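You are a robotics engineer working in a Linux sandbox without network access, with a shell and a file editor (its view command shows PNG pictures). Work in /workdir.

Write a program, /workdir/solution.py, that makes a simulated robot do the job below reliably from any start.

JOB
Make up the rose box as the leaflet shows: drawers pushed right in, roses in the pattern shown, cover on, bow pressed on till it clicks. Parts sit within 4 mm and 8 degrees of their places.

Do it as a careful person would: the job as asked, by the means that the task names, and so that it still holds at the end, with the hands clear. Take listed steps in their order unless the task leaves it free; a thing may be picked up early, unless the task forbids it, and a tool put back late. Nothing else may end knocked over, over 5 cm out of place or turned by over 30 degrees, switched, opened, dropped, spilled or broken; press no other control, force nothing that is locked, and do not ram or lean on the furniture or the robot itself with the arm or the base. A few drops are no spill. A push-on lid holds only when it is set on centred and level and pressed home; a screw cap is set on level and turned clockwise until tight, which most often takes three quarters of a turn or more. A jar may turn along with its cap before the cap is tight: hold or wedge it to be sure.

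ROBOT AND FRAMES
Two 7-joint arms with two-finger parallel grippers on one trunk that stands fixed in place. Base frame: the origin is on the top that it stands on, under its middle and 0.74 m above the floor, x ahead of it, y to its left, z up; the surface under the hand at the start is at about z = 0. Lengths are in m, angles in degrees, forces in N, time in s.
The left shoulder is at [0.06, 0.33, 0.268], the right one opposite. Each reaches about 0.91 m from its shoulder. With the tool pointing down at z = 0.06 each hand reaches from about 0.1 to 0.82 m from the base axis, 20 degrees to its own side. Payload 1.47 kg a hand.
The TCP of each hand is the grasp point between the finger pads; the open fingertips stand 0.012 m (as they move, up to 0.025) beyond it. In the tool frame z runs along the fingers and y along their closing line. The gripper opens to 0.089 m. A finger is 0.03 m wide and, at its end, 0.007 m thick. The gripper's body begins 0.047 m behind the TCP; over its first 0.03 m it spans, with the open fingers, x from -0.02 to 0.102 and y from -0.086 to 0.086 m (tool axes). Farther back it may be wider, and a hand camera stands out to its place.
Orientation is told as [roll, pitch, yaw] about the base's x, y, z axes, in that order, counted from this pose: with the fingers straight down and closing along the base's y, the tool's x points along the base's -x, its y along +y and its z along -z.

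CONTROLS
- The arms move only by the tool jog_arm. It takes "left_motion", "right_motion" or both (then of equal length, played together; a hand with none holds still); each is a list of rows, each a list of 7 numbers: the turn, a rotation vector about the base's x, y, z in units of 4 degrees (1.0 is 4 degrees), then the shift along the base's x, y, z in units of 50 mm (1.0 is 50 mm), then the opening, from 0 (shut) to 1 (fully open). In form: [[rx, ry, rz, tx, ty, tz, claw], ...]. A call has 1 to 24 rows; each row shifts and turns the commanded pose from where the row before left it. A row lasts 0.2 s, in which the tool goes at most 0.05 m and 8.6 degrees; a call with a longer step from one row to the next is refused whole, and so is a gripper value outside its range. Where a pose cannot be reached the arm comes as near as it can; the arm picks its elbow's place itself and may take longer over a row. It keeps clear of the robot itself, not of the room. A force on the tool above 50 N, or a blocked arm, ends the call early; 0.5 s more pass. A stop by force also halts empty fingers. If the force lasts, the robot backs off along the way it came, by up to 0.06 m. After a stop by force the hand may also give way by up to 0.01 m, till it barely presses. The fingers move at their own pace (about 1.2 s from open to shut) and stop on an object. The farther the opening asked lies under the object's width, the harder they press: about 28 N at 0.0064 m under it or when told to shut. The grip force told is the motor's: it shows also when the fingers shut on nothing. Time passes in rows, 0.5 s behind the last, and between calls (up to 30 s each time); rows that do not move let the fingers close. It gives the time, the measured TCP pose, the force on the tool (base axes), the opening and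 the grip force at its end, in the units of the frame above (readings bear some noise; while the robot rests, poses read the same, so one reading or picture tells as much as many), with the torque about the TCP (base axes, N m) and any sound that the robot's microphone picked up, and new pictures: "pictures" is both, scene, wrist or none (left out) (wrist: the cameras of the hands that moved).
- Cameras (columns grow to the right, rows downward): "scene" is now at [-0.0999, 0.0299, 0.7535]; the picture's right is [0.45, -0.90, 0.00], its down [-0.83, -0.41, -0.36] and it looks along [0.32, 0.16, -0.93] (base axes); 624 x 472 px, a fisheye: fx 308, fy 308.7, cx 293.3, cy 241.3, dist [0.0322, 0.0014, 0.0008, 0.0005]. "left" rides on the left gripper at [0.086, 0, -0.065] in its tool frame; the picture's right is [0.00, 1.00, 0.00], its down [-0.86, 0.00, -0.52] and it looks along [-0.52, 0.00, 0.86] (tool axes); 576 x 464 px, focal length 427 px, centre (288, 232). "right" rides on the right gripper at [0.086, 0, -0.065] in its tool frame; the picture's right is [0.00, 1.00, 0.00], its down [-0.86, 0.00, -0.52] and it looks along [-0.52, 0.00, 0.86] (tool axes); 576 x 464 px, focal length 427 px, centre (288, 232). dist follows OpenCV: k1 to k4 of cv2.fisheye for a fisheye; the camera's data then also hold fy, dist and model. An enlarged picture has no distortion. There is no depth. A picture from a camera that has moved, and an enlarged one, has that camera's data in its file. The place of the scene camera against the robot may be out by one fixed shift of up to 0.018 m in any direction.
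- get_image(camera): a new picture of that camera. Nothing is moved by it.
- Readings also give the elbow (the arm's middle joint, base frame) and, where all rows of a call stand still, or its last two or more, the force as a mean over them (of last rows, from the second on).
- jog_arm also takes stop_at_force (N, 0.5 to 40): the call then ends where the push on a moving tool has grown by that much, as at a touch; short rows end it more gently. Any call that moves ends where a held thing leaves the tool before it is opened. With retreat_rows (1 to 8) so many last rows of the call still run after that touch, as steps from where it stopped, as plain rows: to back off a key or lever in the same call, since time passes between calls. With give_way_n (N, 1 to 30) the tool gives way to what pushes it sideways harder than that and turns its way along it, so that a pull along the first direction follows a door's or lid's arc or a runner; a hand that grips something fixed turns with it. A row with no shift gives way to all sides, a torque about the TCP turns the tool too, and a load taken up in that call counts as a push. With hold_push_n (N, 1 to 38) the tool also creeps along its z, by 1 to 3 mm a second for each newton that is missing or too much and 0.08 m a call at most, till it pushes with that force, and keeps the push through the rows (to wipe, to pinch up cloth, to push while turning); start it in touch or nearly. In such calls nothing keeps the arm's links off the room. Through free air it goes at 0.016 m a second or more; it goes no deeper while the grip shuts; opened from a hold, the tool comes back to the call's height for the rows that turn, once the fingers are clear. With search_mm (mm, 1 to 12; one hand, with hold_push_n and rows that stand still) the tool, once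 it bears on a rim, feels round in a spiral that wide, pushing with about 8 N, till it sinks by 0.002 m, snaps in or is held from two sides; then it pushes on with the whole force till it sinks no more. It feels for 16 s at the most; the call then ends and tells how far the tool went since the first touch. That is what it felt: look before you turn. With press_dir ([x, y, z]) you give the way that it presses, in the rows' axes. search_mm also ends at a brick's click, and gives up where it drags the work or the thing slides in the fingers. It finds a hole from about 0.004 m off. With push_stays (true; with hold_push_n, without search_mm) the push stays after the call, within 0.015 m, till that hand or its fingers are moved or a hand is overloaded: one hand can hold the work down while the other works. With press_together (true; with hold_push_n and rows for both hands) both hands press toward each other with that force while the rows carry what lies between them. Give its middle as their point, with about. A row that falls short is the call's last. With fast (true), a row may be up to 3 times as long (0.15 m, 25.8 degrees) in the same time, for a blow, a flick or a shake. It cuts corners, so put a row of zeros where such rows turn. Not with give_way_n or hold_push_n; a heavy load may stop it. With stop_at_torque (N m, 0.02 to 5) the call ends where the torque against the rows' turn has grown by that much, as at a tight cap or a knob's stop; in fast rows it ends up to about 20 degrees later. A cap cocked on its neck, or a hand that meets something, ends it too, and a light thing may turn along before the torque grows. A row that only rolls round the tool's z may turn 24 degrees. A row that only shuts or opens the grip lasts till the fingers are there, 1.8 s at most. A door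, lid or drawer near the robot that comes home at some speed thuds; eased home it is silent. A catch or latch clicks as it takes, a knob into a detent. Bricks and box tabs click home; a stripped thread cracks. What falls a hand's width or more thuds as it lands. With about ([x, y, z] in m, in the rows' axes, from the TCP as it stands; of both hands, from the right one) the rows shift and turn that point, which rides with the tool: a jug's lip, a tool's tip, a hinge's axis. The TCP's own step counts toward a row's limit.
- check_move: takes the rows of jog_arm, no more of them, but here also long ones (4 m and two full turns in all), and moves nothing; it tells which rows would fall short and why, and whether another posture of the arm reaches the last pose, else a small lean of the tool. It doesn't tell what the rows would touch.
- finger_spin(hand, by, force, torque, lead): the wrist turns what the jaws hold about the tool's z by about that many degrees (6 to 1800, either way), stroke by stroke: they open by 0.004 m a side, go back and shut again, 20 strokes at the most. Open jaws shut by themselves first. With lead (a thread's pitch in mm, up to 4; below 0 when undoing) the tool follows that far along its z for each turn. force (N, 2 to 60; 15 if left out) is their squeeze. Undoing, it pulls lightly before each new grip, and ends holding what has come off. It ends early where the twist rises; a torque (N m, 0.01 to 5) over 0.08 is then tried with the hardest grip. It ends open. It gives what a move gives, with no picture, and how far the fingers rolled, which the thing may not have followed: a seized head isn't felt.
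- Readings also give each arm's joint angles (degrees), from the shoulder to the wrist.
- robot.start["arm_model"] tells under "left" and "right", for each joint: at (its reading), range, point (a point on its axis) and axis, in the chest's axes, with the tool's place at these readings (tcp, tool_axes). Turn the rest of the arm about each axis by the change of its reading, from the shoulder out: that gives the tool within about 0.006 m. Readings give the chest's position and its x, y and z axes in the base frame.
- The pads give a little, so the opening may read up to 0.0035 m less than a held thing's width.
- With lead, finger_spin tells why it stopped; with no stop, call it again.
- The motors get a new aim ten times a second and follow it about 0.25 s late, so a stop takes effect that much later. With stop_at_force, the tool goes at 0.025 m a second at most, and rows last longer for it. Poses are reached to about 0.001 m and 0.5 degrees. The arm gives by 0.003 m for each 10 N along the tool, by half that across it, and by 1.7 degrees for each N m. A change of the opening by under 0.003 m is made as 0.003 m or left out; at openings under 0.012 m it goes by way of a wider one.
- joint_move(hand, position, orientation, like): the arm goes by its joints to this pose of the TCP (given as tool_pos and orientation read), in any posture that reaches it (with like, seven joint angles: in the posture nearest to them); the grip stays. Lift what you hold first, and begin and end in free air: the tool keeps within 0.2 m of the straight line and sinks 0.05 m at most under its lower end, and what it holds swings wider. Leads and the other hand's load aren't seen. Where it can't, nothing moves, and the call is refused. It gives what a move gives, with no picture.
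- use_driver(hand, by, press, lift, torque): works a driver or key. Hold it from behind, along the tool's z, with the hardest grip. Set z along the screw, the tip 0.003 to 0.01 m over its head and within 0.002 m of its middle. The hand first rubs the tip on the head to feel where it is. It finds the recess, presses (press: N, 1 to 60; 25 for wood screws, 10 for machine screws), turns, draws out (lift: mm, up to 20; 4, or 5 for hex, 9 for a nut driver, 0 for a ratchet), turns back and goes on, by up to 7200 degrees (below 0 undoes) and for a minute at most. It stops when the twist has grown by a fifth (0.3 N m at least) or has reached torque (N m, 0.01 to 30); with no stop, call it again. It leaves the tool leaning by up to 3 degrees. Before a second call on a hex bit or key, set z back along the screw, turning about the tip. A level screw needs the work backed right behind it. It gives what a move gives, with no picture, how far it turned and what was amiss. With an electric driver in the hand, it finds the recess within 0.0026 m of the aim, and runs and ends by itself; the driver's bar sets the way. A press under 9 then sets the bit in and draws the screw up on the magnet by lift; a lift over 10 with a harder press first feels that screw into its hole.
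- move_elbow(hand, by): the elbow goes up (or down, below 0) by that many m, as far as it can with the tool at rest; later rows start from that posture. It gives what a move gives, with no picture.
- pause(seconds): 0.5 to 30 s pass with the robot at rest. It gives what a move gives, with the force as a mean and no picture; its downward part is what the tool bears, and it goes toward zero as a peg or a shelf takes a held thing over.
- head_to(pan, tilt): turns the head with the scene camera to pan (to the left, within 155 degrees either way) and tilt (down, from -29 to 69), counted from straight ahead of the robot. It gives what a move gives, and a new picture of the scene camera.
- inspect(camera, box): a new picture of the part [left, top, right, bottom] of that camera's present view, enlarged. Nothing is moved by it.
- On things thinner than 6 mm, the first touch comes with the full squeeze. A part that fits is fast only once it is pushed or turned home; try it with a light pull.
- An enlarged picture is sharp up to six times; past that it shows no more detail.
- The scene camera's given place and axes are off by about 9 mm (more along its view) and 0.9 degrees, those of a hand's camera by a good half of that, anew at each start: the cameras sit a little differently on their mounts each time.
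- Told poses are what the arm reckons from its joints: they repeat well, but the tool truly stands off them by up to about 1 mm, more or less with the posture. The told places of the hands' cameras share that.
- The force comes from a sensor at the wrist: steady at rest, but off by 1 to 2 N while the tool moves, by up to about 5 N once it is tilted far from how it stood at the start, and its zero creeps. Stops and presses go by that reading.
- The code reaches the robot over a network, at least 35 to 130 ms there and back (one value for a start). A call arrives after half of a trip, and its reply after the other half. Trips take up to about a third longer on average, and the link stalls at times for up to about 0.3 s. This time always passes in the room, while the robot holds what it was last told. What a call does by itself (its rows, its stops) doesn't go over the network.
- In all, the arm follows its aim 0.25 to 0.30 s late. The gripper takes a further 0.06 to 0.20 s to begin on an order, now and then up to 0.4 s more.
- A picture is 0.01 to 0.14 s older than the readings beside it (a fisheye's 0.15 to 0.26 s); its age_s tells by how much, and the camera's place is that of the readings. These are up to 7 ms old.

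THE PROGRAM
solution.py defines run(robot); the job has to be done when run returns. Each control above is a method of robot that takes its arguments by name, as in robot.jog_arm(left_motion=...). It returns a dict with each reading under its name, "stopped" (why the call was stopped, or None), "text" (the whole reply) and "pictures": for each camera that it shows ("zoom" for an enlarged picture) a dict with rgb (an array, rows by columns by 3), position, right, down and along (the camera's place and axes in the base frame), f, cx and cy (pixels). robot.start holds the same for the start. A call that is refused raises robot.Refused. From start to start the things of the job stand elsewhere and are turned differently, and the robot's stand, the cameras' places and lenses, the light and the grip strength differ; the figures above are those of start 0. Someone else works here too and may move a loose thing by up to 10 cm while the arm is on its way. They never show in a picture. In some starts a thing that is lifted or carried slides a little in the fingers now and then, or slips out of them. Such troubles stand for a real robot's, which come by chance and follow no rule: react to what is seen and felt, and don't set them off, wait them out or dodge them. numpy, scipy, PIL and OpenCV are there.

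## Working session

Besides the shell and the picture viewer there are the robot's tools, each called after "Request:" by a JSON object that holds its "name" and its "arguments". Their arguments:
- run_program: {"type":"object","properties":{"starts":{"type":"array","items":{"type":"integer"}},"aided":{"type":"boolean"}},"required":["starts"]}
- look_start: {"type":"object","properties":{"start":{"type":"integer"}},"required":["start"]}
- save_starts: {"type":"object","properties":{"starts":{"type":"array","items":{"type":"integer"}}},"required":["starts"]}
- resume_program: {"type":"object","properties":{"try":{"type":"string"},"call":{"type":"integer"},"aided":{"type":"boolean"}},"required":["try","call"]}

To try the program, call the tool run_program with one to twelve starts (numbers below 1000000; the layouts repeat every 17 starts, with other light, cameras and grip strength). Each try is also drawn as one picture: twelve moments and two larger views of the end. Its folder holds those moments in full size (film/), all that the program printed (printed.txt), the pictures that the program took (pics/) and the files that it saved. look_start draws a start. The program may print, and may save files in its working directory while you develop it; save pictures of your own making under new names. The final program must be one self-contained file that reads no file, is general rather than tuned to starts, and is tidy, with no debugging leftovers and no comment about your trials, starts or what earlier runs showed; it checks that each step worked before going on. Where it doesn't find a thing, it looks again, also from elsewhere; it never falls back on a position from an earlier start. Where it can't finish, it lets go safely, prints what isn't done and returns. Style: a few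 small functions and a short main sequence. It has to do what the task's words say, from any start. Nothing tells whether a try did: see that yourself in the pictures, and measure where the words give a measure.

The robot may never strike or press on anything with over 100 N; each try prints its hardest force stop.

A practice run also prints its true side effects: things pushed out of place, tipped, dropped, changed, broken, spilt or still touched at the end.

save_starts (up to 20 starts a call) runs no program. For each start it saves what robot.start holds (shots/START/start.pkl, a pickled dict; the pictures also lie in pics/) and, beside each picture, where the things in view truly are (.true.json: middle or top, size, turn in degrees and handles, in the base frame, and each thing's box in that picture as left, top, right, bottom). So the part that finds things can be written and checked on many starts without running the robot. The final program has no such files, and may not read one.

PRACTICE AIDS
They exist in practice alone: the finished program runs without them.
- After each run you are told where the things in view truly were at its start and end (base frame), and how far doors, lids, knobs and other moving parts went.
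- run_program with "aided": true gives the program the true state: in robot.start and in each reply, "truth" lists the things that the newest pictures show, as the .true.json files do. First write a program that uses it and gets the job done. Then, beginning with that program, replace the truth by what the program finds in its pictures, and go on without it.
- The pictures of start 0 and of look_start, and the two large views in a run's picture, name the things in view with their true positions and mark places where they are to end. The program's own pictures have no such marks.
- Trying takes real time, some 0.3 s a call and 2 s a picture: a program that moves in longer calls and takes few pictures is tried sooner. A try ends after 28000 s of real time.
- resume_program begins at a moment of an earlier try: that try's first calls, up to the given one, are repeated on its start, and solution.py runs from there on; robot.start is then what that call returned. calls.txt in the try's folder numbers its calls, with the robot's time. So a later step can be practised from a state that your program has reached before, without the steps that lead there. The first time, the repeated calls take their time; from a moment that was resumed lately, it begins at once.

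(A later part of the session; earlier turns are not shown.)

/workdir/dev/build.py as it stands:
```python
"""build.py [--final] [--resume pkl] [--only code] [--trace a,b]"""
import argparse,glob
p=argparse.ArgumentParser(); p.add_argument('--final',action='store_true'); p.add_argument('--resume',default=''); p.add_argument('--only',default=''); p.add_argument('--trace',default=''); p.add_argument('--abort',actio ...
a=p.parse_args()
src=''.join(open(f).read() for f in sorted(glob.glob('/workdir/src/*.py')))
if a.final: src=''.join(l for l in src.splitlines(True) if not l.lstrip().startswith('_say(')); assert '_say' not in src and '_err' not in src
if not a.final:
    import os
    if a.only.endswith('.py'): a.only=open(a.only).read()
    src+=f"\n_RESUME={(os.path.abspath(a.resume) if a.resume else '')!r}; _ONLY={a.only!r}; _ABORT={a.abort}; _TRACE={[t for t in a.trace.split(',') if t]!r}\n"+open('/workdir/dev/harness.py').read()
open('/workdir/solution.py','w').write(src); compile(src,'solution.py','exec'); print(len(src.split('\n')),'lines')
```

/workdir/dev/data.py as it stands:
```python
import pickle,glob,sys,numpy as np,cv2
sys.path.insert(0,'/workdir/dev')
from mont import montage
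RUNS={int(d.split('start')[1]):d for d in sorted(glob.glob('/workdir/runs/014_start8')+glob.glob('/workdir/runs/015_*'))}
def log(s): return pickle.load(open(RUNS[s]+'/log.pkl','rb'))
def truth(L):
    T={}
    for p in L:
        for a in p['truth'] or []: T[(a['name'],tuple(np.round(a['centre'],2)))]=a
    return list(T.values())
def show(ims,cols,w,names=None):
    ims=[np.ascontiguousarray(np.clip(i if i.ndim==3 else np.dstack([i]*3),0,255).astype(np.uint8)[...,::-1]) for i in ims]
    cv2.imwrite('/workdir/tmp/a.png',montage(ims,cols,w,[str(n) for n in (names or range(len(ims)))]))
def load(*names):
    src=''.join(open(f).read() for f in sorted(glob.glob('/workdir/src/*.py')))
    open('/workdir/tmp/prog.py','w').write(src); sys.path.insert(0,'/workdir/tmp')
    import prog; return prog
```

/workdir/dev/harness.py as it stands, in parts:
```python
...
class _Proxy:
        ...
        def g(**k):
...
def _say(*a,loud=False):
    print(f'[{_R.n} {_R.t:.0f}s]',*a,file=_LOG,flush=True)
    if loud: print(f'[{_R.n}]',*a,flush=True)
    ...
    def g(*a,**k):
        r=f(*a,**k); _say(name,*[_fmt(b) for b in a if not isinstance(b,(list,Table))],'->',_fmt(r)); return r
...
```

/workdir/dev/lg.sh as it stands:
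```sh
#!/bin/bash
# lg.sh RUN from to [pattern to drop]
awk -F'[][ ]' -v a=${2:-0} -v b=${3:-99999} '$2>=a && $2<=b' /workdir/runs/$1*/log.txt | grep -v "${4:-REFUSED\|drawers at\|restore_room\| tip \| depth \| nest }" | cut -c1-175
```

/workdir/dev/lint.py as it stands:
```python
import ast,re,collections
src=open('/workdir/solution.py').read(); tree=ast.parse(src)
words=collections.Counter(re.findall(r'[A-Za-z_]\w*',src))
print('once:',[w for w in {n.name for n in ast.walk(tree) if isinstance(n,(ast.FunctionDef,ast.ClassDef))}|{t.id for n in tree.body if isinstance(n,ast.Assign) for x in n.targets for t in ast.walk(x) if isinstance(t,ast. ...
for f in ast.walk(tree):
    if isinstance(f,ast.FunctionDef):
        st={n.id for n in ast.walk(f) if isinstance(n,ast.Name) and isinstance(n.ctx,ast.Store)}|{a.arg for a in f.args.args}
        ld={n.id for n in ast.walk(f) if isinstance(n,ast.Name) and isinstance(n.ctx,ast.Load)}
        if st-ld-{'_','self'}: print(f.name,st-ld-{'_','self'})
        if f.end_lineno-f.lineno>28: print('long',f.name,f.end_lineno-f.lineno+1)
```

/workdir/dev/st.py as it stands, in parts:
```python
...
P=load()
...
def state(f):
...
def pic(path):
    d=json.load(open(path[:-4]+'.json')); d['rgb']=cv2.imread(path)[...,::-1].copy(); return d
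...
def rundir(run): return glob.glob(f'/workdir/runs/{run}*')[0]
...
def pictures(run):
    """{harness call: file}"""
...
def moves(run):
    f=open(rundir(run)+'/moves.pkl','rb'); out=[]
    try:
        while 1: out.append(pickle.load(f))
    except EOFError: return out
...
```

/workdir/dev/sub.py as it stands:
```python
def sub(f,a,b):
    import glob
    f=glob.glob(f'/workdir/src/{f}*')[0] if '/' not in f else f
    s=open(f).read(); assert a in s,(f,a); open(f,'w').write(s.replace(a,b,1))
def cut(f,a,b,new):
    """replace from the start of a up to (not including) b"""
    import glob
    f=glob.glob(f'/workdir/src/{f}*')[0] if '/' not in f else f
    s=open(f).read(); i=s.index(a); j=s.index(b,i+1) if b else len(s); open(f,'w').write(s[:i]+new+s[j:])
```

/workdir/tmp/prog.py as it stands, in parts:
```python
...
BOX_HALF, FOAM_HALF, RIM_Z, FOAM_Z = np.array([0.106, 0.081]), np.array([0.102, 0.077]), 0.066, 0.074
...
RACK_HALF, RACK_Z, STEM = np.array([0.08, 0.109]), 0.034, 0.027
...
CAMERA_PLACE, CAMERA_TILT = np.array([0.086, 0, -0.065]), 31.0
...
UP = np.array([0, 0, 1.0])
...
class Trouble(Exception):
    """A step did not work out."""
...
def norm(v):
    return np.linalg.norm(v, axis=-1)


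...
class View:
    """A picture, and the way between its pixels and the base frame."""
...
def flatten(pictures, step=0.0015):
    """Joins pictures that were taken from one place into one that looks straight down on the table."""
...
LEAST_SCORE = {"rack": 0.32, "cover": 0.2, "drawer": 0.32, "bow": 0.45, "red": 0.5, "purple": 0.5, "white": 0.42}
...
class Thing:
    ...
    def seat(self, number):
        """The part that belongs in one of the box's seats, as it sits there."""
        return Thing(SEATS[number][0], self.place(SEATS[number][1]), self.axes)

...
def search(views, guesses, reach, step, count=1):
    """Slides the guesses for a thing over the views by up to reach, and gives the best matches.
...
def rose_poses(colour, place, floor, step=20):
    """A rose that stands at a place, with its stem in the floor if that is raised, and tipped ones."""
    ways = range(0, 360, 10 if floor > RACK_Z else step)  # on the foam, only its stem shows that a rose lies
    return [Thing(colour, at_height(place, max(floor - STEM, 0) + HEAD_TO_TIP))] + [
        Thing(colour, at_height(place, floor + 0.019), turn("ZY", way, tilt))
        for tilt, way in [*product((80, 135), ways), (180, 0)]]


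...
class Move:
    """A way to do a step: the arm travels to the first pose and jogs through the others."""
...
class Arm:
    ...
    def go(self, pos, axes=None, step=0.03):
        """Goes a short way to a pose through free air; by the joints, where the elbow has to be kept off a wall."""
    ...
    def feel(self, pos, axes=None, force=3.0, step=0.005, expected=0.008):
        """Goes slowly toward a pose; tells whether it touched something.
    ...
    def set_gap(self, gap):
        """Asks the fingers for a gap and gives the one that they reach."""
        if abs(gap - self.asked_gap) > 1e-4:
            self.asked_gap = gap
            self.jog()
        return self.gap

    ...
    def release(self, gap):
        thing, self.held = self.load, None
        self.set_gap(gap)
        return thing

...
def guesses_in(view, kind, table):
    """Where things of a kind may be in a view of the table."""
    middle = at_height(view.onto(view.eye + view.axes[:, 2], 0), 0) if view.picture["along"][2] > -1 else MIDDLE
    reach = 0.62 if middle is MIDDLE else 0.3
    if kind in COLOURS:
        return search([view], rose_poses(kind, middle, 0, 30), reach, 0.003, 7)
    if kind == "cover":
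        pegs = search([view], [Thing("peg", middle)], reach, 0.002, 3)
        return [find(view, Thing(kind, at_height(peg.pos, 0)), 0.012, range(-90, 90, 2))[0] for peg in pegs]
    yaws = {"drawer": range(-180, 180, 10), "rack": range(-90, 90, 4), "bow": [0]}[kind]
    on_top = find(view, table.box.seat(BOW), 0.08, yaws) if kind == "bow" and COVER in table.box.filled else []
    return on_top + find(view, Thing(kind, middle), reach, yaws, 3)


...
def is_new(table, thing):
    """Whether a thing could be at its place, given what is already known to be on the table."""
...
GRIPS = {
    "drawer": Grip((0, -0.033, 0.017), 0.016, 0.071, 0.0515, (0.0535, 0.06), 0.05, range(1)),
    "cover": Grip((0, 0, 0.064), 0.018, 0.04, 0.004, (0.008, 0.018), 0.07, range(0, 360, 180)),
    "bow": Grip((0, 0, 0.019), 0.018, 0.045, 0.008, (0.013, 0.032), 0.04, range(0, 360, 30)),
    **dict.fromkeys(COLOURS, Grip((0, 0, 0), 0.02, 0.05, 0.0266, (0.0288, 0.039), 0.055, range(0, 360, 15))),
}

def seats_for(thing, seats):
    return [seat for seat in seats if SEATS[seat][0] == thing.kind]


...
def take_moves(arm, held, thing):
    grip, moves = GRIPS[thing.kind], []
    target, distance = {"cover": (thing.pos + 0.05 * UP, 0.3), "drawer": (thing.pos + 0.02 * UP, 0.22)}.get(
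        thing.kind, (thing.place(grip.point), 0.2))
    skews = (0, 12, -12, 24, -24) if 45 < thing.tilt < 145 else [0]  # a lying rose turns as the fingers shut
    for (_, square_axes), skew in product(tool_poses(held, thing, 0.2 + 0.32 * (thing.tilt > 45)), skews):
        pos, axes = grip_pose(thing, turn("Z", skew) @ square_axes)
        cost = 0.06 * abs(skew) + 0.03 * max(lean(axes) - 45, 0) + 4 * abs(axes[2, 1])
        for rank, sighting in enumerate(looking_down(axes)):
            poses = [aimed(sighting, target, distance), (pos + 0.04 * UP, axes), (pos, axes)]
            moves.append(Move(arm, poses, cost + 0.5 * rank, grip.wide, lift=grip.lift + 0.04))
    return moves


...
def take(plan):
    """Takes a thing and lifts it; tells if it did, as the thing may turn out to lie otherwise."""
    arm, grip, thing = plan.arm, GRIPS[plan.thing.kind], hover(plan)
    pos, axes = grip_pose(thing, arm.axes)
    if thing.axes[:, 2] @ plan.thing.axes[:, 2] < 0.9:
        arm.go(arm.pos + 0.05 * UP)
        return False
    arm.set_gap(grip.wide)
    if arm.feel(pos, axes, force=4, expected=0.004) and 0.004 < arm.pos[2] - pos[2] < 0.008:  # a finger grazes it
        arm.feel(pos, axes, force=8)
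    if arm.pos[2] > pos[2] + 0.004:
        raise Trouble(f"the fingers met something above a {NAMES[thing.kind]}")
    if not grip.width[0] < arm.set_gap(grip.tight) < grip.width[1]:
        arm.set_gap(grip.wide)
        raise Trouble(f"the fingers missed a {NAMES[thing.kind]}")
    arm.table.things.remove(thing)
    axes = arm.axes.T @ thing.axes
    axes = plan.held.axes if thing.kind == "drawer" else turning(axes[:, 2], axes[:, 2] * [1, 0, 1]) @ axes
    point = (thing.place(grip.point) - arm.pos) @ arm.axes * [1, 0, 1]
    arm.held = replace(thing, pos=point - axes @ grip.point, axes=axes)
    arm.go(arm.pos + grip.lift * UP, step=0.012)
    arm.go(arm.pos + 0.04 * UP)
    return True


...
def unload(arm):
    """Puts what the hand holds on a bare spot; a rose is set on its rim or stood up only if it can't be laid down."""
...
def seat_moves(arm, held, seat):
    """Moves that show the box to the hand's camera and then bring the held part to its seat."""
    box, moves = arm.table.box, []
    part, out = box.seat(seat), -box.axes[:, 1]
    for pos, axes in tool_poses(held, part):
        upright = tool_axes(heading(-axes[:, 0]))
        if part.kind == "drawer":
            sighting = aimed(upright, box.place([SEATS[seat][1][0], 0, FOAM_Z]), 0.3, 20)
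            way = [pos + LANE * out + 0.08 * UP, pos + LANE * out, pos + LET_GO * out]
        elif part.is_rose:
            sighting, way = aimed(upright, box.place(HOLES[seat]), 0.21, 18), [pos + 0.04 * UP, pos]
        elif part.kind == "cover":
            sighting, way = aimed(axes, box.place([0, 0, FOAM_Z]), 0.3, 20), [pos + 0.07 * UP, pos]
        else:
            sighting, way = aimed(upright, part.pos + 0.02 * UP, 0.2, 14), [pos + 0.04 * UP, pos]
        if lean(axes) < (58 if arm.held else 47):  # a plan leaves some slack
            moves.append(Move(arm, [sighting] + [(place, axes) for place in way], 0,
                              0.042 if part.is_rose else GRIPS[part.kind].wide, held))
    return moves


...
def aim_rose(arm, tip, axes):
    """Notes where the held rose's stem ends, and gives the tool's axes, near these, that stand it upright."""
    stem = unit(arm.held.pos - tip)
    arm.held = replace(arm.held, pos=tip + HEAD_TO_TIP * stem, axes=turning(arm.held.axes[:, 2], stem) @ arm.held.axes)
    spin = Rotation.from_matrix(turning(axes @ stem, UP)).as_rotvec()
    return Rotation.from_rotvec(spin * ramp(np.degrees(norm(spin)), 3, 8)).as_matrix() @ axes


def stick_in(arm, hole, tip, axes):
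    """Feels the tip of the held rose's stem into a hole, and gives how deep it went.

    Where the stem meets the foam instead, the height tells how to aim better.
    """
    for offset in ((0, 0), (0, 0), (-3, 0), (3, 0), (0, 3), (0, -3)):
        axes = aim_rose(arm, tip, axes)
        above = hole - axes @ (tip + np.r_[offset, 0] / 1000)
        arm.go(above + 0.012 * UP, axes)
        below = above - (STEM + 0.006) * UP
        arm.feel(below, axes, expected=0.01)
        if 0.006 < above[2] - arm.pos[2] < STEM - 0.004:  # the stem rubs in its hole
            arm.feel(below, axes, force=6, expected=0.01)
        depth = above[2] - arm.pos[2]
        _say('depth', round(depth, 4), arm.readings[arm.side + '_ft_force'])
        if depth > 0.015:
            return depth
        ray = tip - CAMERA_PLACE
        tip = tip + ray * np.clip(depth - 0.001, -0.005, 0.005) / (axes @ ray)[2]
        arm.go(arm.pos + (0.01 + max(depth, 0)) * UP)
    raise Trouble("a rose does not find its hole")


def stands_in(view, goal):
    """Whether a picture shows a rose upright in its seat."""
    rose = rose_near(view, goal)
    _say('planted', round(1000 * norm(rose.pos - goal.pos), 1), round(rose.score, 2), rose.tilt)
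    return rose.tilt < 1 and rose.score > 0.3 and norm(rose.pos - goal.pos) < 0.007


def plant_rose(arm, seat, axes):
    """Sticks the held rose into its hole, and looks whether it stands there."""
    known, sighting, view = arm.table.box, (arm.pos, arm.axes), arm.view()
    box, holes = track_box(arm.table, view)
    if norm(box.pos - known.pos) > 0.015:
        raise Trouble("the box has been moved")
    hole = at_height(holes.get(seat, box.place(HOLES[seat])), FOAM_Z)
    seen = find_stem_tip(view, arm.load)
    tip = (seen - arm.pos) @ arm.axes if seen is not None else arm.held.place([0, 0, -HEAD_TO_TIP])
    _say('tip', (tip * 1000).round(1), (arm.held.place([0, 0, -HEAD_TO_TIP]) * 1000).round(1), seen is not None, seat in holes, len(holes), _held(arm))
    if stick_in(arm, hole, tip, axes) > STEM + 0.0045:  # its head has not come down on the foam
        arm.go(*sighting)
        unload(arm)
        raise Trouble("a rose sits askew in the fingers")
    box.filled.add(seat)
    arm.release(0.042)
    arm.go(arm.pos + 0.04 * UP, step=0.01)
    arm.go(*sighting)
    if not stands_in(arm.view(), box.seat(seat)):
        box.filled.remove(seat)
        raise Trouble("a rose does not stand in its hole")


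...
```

View /workdir/tmp/a.png

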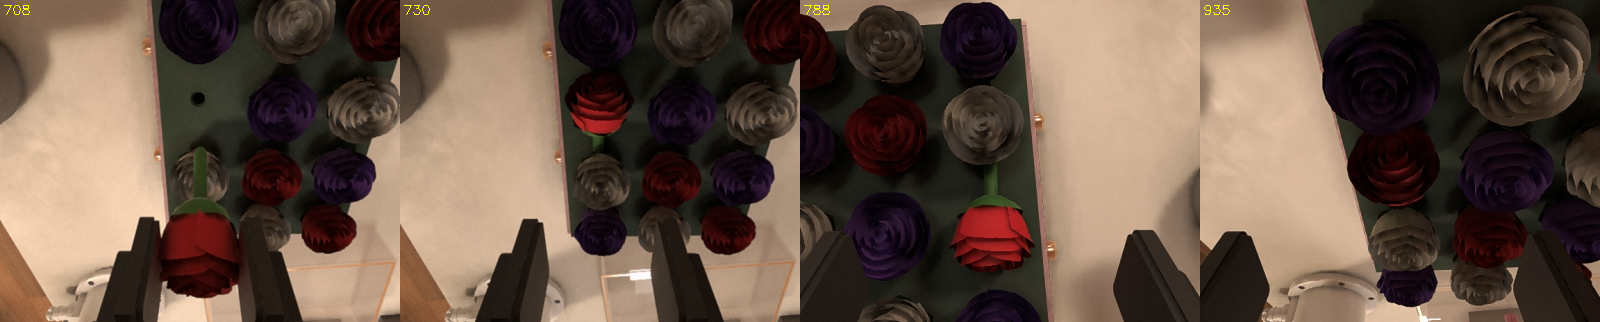

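```bash
cd /workdir/dev; grep -n "_held" -A8 harness.py | sed -n 1,14p; cat > k45.py <<'EOF'
import glob,re,numpy as np
np.set_printoptions(suppress=True,linewidth=160,precision=1)
R=[]
for f in sorted(glob.glob('/workdir/runs/0[34]*/log.txt')):
    L=open(f).readlines()
    for i,l in enumerate(L):
        if '] tip [' not in l or ' true [' not in l: continue
        m=re.findall(r'\[([-\d. e]+)\]',l.split('tip')[1]); a,e,c=[np.array(x.split(),float) for x in m[:3]]
        t=float(re.search(r'\] t(\d+)',l.split('true')[1]).group(1)); seen='True' in l.split(']')[3].split()[0]
        ds=[]; 
        for k in L[i+1:]:
            if '] depth' in k: ds.append(float(k.split()[3]))
            elif 'text' not in k and 'REFUSED' not in k: break
        if not ds: continue
        R.append(dict(run=f.split('/')[3],n=l.split()[0][1:],a=a,e=e,c=c,t=t,seen=seen,ds=ds,end=k))
if __name__=='__main__':
  for lo,hi in((-60,-25),(-25,-8),(-8,8),(8,20),(20,27),(27,60)):
    G=[r for r in R if lo<=r['e'][0]<hi]
    if not G: continue
    E=[]
    for r in G:
        if abs(r['a'][1])<5:
            d=np.array([np.sign(r['c'][0])*np.sin(np.radians(r['t'])),0,np.cos(np.radians(r['t']))]); tt=r['c']+31.2*d; tt[1]=r['a'][1]; h=r['c']-14.8*d
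            ray=tt-[86,0,-65]; ray/=np.linalg.norm(ray); er=r['a']-tt
            E.append([er@ray,er[0]*ray[2]-er[2]*ray[0],h[0],h[2],*(r['e']-tt)[[0,2]]])
    E=np.array(E)
    print((lo,hi),len(G),'seen',sum(r['seen'] for r in G),'tries',np.bincount([len(r['ds']) for r in G])[1:],'along,across,hx,hz,ex,ez',np.median(E,0),E.std(0))
  for r in R:
    if len(r['ds'])>1: print(r['run'],r['n'],r['a'],r['e'],r['c'],r['t'],r['seen'],np.array(r['ds'])*1000,r['end'].split(']')[1][:24].strip())
EOF
python3 k45.py
```

```text
43:def _held(arm):
44-    t=arm.load; c=[a for a in _R.last if _NAME.get(t.kind,'soap rose')==a['name']]
45-    if not c: return ''
46-    a=min(c,key=lambda a:norm(a['centre']-t.pos)); return f"true {(1000*(a['centre']-arm.pos)@arm.axes).round(1)} t{a.get('tilt')} dyaw {wrap(a['yaw']-t.yaw,180):.1f}"
47-def _fmt(a):
48-    if isinstance(a,Thing): return _err(a)
49-    if isinstance(a,Arm): return a.side
50-    if isinstance(a,Move): return f'Move({a.arm.side} c{a.cost:.1f} {a.poses[-1][0].round(3)} lean{np.degrees(np.arccos(-a.poses[-1][1][2,2])):.0f})'
51-    if isinstance(a,(list,tuple)): return '['+' '.join(_fmt(b) for b in a)+']'
(-60, -25) 13 seen 1 tries [12  0  1] along,across,hx,hz,ex,ez [-0.4 -0.2 -0.1 20.9  0.1 -0.5] [ 7.3  7.5  1.3  1.2 16.9  1. ]
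(-25, -8) 58 seen 0 tries [57  1] along,across,hx,hz,ex,ez [ 0.4 -0.5  0.6 20.5 -0.6  0.1] [0.5 0.8 0.8 0.7 0.8 0.4]
(-8, 8) 524 seen 524 tries [521   2   0   1] along,across,hx,hz,ex,ez [-0.3 -0.3  0.8 20.4 -1.2  0.2] [1.4 1.1 1.1 1.1 1.4 1. ]
(8, 20) 76 seen 76 tries [68  7  1] along,across,hx,hz,ex,ez [-0.2 -0.2  0.9 19.9 -0.8  0.5] [3.6 2.9 1.8 2.6 1.9 2.7]
(20, 27) 41 seen 41 tries [40  0  0  1] along,across,hx,hz,ex,ez [-0.5 -0.5  0.6 20.5 -0.6  0.1] [1.5 0.6 0.9 0.9 0.9 1. ]
(27, 60) 12 seen 12 tries [10  1  0  0  0  1] along,across,hx,hz,ex,ez [-0.4 -0.3 -0.8 20.6  0.8 -1.4] [2.7 0.7 0.9 1.2 3.4 2.4]
031_start8 213 [14.9 -9.9 62. ] [11.   0.  65.6] [ 3.3 -5.2 39.8] 22.0 True [-3.5 16.2] planted 0.0
031_start8 236 [12.5 -0.8 63.1] [11.7 -0.  64.4] [10.3 -0.8 24.6] 15.0 True [10.  27.4] planted 0.0
031_start8 299 [13.6  0.7 62.9] [11.7  0.  64.5] [10.   0.  25.8] 15.0 True [ 8.6 28.6] planted 0.0
034_start10 227 [33.1  1.1 50.4] [28.9 -0.  55.8] [ 9.9 -0.2 33.3] 40.0 True [ -1.8  12.2 -10.7  14.3  -7.6   2.9] TROUBLE a rose does not
034_start16 660 [-28.5   0.   55.3] [-28.5   0.   55.3] [-10.7  -3.4  32.3] 41.0 False [-0.6  2.1 29.2] planted 0.0
035_start7 376 [ 0.2  0.2 66.2] [-0.7  0.  66.7] [ 5.2  0.1 28. ] 1.0 True [11.8  9.7 13.6 23.8] planted 0.2
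035_start7 415 [-0.5  2.8 66. ] [-0.4  0.  66.6] [ 4.4  1.7 27.7] 4.0 True [13.7 27.9] planted 0.0
035_start7 441 [12.1 -1.2 64. ] [11.5  0.  64.6] [ 8.2 -0.6 26.4] 15.0 True [13.  20.5] planted 0.0
035_start8 325 [12.5 -0.9 65.2] [12.6 -0.  65.7] [ 9.4 -0.7 26.7] 15.0 True [14.7 22.4] planted 0.0
038_start23 358 [ 5.5 -0.2 65.6] [-0.9 -0.  66.1] [ 3.9 -0.4 37.8] 0.0 True [-1.8 17.2] planted 2.0 0.93
038_start23 492 [10.4  3.1 65.4] [15.1 -0.  64.9] [ 3.4  1.7 31.8] 20.0 True [ 5.3 29. ] planted 2.2 0.95
040_start41 259 [-11.3   0.   64.1] [-11.3   0.   64.1] [-2.8 -0.3 33.2] 14.0 False [ 5.2 18.5] planted 3.1 0.88 0.0
041_start57 237 [-9.9  2.1 62.9] [14.3 -0.  63.2] [ 4.   6.7 32.6] 29.0 True [ 6.   3.7 22.2] planted 3.4 0.58 80.0
042_start57 502 [ 16.8 -16.2  59.9] [17.7 -0.  63.3] [ 3.1 -7.5 37.9] 34.0 True [-1.7 27.2] planted 0.5 0.92 0.0
044_start57 1898 [24.4 -1.  57.1] [30.1  0.  54.6] [ 7.2 -0.1 32.6] 30.0 True [ 0.1 28. ] planted 1.8 0.97 0.0
045_start57 708 [24.8  0.6 58.3] [23.  -0.  59.5] [ 7.6  0.  34. ] 30.0 True [ 2.2  3.1  3.4 25.9] planted 3.4 0.67 80.0
```

```bash
cd /workdir/dev; python3 - <<'EOF'
from sub import *
cut('50','def stick_in','def stands_in','''def stick_in(arm, hole, tip, axes):
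    """Feels the tip of the held rose's stem into a hole; tells if it went in, and no deeper than the stem is long.

    Where the stem meets the foam instead, the height tells how to aim once more.
    """
    for _ in range(2):
        axes = aim_rose(arm, tip, axes)
        above = hole - axes @ tip
        arm.go(above + 0.012 * UP, axes)
        below = above - (STEM + 0.006) * UP
        arm.feel(below, axes, expected=0.01)
        if 0.006 < above[2] - arm.pos[2] < STEM - 0.004:  # the stem rubs in its hole
            arm.feel(below, axes, force=6, expected=0.01)
        depth = above[2] - arm.pos[2]
        _say('depth', round(depth, 4), arm.readings[arm.side + '_ft_force'])
        if depth > 0.015:
            return depth < STEM + 0.0045
        ray = tip - CAMERA_PLACE
        tip = tip + ray * np.clip(depth - 0.0025, -0.005, 0.005) / (axes @ ray)[2]
        arm.go(arm.pos + (0.01 + max(depth, 0)) * UP)
    return False


''')
sub('50','''    if stick_in(arm, hole, tip, axes) > STEM + 0.0045:  # its head has not come down on the foam
        arm.go(*sighting)
        unload(arm)
        raise Trouble("a rose sits askew in the fingers")''','''    if not stick_in(arm, hole, tip, axes):
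        arm.go(arm.pos + 0.04 * UP, step=0.01)
        arm.go(*sighting)
        unload(arm)
        raise Trouble("a rose does not go into its hole")''')
sub('50','arm.release(0.042)','arm.release(open_gap(box.seat(seat)))')
sub('50','''            moves.append(Move(arm, [sighting] + [(place, axes) for place in way], 0,
                              0.042 if part.is_rose else GRIPS[part.kind].wide, held))''','''            moves.append(Move(arm, [sighting] + [(place, axes) for place in way], 0, open_gap(part), held))''')
sub('40','''def seats_for(''','''def open_gap(thing):
    """The gap that clears a thing; on the box, the fingers have to pass between the roses."""
    return 0.042 if thing.is_rose and thing.pos[2] > FOAM_Z else GRIPS[thing.kind].wide


def seats_for(''')
sub('40','cost + 0.5 * rank, grip.wide, lift','cost + 0.5 * rank, open_gap(thing), lift')
sub('40','''    arm.set_gap(grip.wide)
    if arm.feel(pos, axes, force=4''','''    arm.set_gap(open_gap(thing))
    if arm.feel(pos, axes, force=4''')
sub('40','''        arm.set_gap(grip.wide)
        raise Trouble(f"the fingers missed''','''        arm.set_gap(open_gap(thing))
        raise Trouble(f"the fingers missed''')
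EOF
sed -n '/^def hand_balls/,/^def /p' ../src/10_geometry.py; sed -n '/^def finger_reach/,/^def /p' ../src/10_geometry.py
```

```text
def hand_balls(gap):
    """The hand as balls (x, y, z, radius) in its tool axes."""
    tip = finger_reach(gap)
    balls = [(0, 0, -0.068, 0.021), (-0.038, 0, -0.1, 0.024), (0.06, 0, -0.11, 0.012),
             (0, 0, -0.175, 0.044), (0, 0, -0.25, 0.055)]
    for s in (-1, 1):
        balls += [(x, s * (gap / 2 + 0.003), tip - 0.003, 0.003) for x in (-0.012, 0, 0.012)]
        balls += [(x, s * (gap / 2 + 0.006), tip - 0.022, 0.006) for x in (-0.009, 0.009)]
        balls += [(0, s * (gap / 2 + 0.012), tip - 0.048, 0.015), (0, s * (gap / 2 + 0.03), -0.055, 0.017),
                  (0, s * 0.03, -0.068, 0.021), (0, s * 0.018, -0.115, 0.038), (0.092, s * 0.008, -0.085, 0.02)]
    return np.array(balls)


def placed(balls, pos, axes):
def finger_reach(gap):
    """How far the fingertips stand beyond the TCP."""
    return np.sqrt(0.055 ** 2 - (gap / 2 - 0.009) ** 2) - 0.03


@lru_cache
def hand_balls(gap):
```

```bash
cd /workdir/dev; python3 - <<'EOF'
from sub import *
sub('50','depth - 0.0025, -0.005','depth - 0.002, -0.005')
EOF
cd ..; ls runs/045_start57/state_7*; python3 dev/build.py --resume runs/045_start57/state_731_survey.pkl --abort; sed -n 729,733p runs/045_start57/calls.txt
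```

```text
runs/045_start57/state_731_survey.pkl
runs/045_start57/state_783_fetch.pkl
runs/045_start57/state_783_restore_room.pkl
runs/045_start57/state_783_surveyed.pkl
runs/045_start57/state_793_survey.pkl
2377 lines
729 1297.8 s jog_arm
730 1297.9 s get_image
731 1299.7 s jog_arm
732 1303.3 s joint_move
733 1305.0 s joint_move
```

Request:
{"name": "resume_program", "arguments": {"try": "runs/045_start57", "call": 731, "aided": true}}

```text
start 57: the program ran to its end; ended at 1678 s after 217 calls; force stops 0; side effects: none; picture: runs/046_start57/film.png
truly, at the start (base frame, m): rose box middle [0.256, -0.053, 0.037], turned -93.0 degrees; soap drawer middle [0.43, -0.129, 0.015], turned -170.0 degrees; soap drawer middle [0.607, -0.296, 0.015], turned 141.0 degrees; soap rose middle [0.529, 0.236, 0.034], turned 149.0 degrees; soap rose middle [0.436, 0.163, 0.038], turned -87.0 degrees; soap rose middle [0.439, 0.105, 0.038], turned -87.0 degrees; soap rose middle [0.482, 0.311, 0.031], turned -17.0 degrees; soap rose middle [0.378, 0.16, 0.038], turned -87.0 degrees; soap rose middle [0.381, 0.103, 0.038], turned -87.0 degrees; soap rose middle [0.308, 0.4, 0.016], turned 3.0 degrees; soap rose middle [0.32, 0.158, 0.038], turned -87.0 degrees; soap rose middle [0.323, 0.1, 0.038], turned -87.0 degrees; soap rose middle [0.117, 0.226, 0.031], turned 178.0 degrees; soap rose middle [0.262, 0.155, 0.038], turned -87.0 degrees; soap rose middle [0.265, 0.097, 0.038], turned -87.0 degrees; clear cover middle [0.291, -0.309, 0.037], turned -1.0 degrees
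truly, at the end (base frame, m): rose box middle [0.261, -0.056, 0.037], turned -96.0 degrees; soap drawer middle [0.228, -0.003, 0.019], turned -96.0 degrees; soap drawer middle [0.218, -0.101, 0.019], turned -96.0 degrees; soap rose middle [0.213, -0.026, 0.078], turned 40.0 degrees; soap rose middle [0.208, -0.076, 0.078], turned -66.0 degrees; soap rose middle [0.203, -0.125, 0.078], turned -93.0 degrees; soap rose middle [0.302, -0.136, 0.078], turned -21.0 degrees; soap rose middle [0.252, -0.131, 0.078], turned -115.0 degrees; soap rose middle [0.219, 0.024, 0.078], turned -55.0 degrees; soap rose middle [0.318, 0.013, 0.078], turned -33.0 degrees; soap rose middle [0.268, 0.018, 0.078], turned -76.0 degrees; soap rose middle [0.264, -0.032, 0.078], turned -110.0 degrees; soap rose middle [0.258, -0.081, 0.078], turned 160.0 degrees; soap rose middle [0.313, -0.037, 0.078], turned -61.0 degrees; soap rose middle [0.308, -0.086, 0.078], turned -80.0 degrees; clear cover middle [0.261, -0.056, 0.103], turned 84.0 degrees
Looking again: no red rose is to be seen.
Looking again: no red rose is to be seen.
The rose box is made up.
[948] END real 593s cpu 37s
```

```bash
cd /workdir/dev; bash lg.sh 046_start57 700 915 "REFUSED\|drawers at\|restore_room\|== fetch" | cut -c1-140 | head -40; python3 - <<'EOF'
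from st import *
p=pictures('046_start57'); ks=[k for k in p if k<790]; print(ks)
show([pic(p[k])['rgb'] for k in ks[4:16]],6,270,ks[4:16])
EOF
```

```text
[784 1396s] surveyed walls [0.71, 0.48, 2.0] missing {'red': 1} real 305s
[784 1396s] TROUBLE no red rose is to be seen | fetch:2165 < complete:2200 < assemble:2213
[835 1490s] surveyed walls [0.71, 0.48, 2.0] missing {'red': 1} real 378s
[835 1490s] TROUBLE no red rose is to be seen | fetch:2165 < complete:2200 < assemble:2213
[881 1571s] surveyed walls [0.71, 0.48, 2.0] missing {} real 441s
[881 1571s] plan red(0.209,-0.010,0.093 y74 t80 s0.72)<-0.3,0.9 t80> right 9 4.0 140
[886 1580s] hover red(0.209,-0.012,0.093 y-106 t91 s0.72)<-0.1,-0.9 t80> [-0.0003 -0.0005  0.    ] 0.71
[894 1594s] tip [29.1 -0.5 52.4] [35.2 -0.  49. ] True True 1 true [ 8.3  0.3 31.4] t40 dyaw -52.3
[896 1599s] depth 0.0263 [-0.9, 0.8, 0.8]
[900 1604s] planted 0.8 0.93 0.0
[900 1604s] plan cover(0.291,-0.309,0.000 y-0 s0.62)<-0.2,0.2 0.8> right 14 2.1 180
[907 1614s] hover cover(0.290,-0.309,0.000 y-1 s0.36)<-0.9,-0.4 0.4> [0.0017 0.0013 0.    ] 0.78
[914 1625s] check_box 0.0037 0.55 0.55
[914 1625s] cover in hand cover(0.252,-0.039,0.209 y82 s0.10)<-0.4,0.1 -1.2> cover(0.252,-0.039,0.209 y83 s0.36)<-0.4,-0.0 0.3> true [-0.3  
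[734, 735, 736, 737, 739, 741, 743, 745, 747, 749, 752, 754, 758, 765, 767, 770, 773, 776, 778, 780, 784, 789]
```

View /workdir/tmp/a.png

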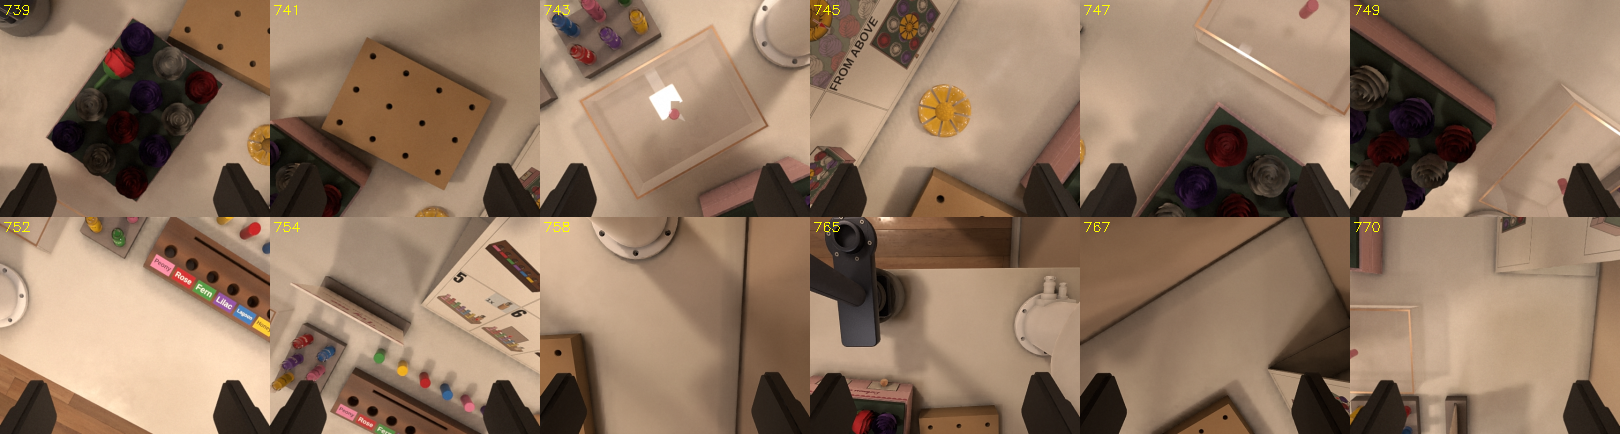

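```bash
cd /workdir/dev; python3 - <<'EOF'
from sub import *
sub('30','''        return search([view], rose_poses(kind, middle, 0, 30), reach, 0.003, 7)
''','''        on_top = search([view], rose_poses(kind, table.box.pos, FOAM_Z), 0.11, 0.003, 4)
        return on_top + search([view], rose_poses(kind, middle, 0, 30), reach, 0.003, 7)
''')
EOF
cat > k46.py <<'EOF'
from st import *
import time
np.set_printoptions(suppress=True,linewidth=160,precision=3)
def scene(run,n):
    ps=pictures(run); b=state(rundir(run)+f'/state_{n}_surveyed.pkl'); ks=[k for k in ps if k<n and 'zoom' in ps[k]][-3:]
    v=P.View(b.camera,P.flatten([pic(ps[k]) for k in ks])); return b,v
for run,n in (('046_start57',784),('046_start57',835),('041_start57',281),('041_start57',59),('041_start93',57),('044_start57',648),('041_start55',None),('041_start61',None)):
    for n in [n] if n else [int(f.split('state_')[1].split('_')[0]) for f in glob.glob(rundir(run)+'/state_*_surveyed.pkl')]:
        b,v=scene(run,n); t=b.table; t.things=[x for x in t.things if not x.is_rose]; t0=time.time()
        print(run,n,[(k[0],g.pos[:2],round(g.tilt),round(g.score,2)) for k in P.COLOURS for g in P.search([v],P.rose_poses(k,t.box.pos,0.074),0.11,0.003,4) if g.score>0.7*P.LEAST_SCORE[k] and P.is_new(t,g)],round(time.time()-t0,1))
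EOF
python3 k46.py | sed 's/array//g'
```

```text
046_start57 784 [('r', ([ 0.21 , -0.012]), 80, 0.77)] 0.1
046_start57 835 [('r', ([ 0.21 , -0.011]), 80, 0.77)] 0.1
041_start57 281 [('r', ([0.312, 0.016]), 80, 0.73), ('w', ([0.299, 0.058]), 80, 0.45), ('w', ([ 0.148, -0.08 ]), 0, 0.35), ('w', ([0.156, 0.01 ]), 0, 0.32)] 0.1
041_start57 59 [('w', ([ 0.337, -0.087]), 0, 0.47), ('w', ([ 0.352, -0.129]), 0, 0.39), ('w', ([ 0.147, -0.113]), 0, 0.32), ('w', ([0.282, 0.057]), 0, 0.32)] 0.1
041_start93 57 [] 0.1
044_start57 648 [('r', ([ 0.26 , -0.067]), 80, 0.8)] 0.1
041_start55 541 [('w', ([0.411, 0.224]), 0, 0.4)] 0.1
041_start55 474 [('w', ([0.416, 0.083]), 80, 0.47)] 0.1
041_start55 121 [('w', ([0.309, 0.239]), 0, 0.39), ('w', ([0.374, 0.099]), 0, 0.39), ('w', ([0.37 , 0.069]), 0, 0.37), ('w', ([0.2  , 0.211]), 0, 0.34)] 0.1
041_start55 54 [('w', ([0.408, 0.042]), 135, 0.31)] 0.1
041_start61 467 [] 0.1
041_start61 506 [] 0.1
041_start61 58 [('w', ([0.205, 0.047]), 0, 0.51), ('w', ([0.235, 0.046]), 0, 0.39)] 0.1
```

```bash
cd /workdir/dev; python3 - <<'EOF'
from sub import *
sub('30','''        return on_top + search([view], rose_poses(kind, middle, 0, 30), reach, 0.003, 7)
''','''        on_table = search([view], rose_poses(kind, middle, 0, 30), reach, 0.003, 7)
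        return [rose for rose in on_top if rose.score > 0.5] + on_table
''')
EOF
cd ..; python3 dev/build.py --final; python3 dev/lint.py; awk 'length>120' solution.py | head; python3 dev/build.py --abort
```

```text
2242 lines
once: ['run', 'numpy']
long search 32
put_cover {'axes'}
2379 lines
```

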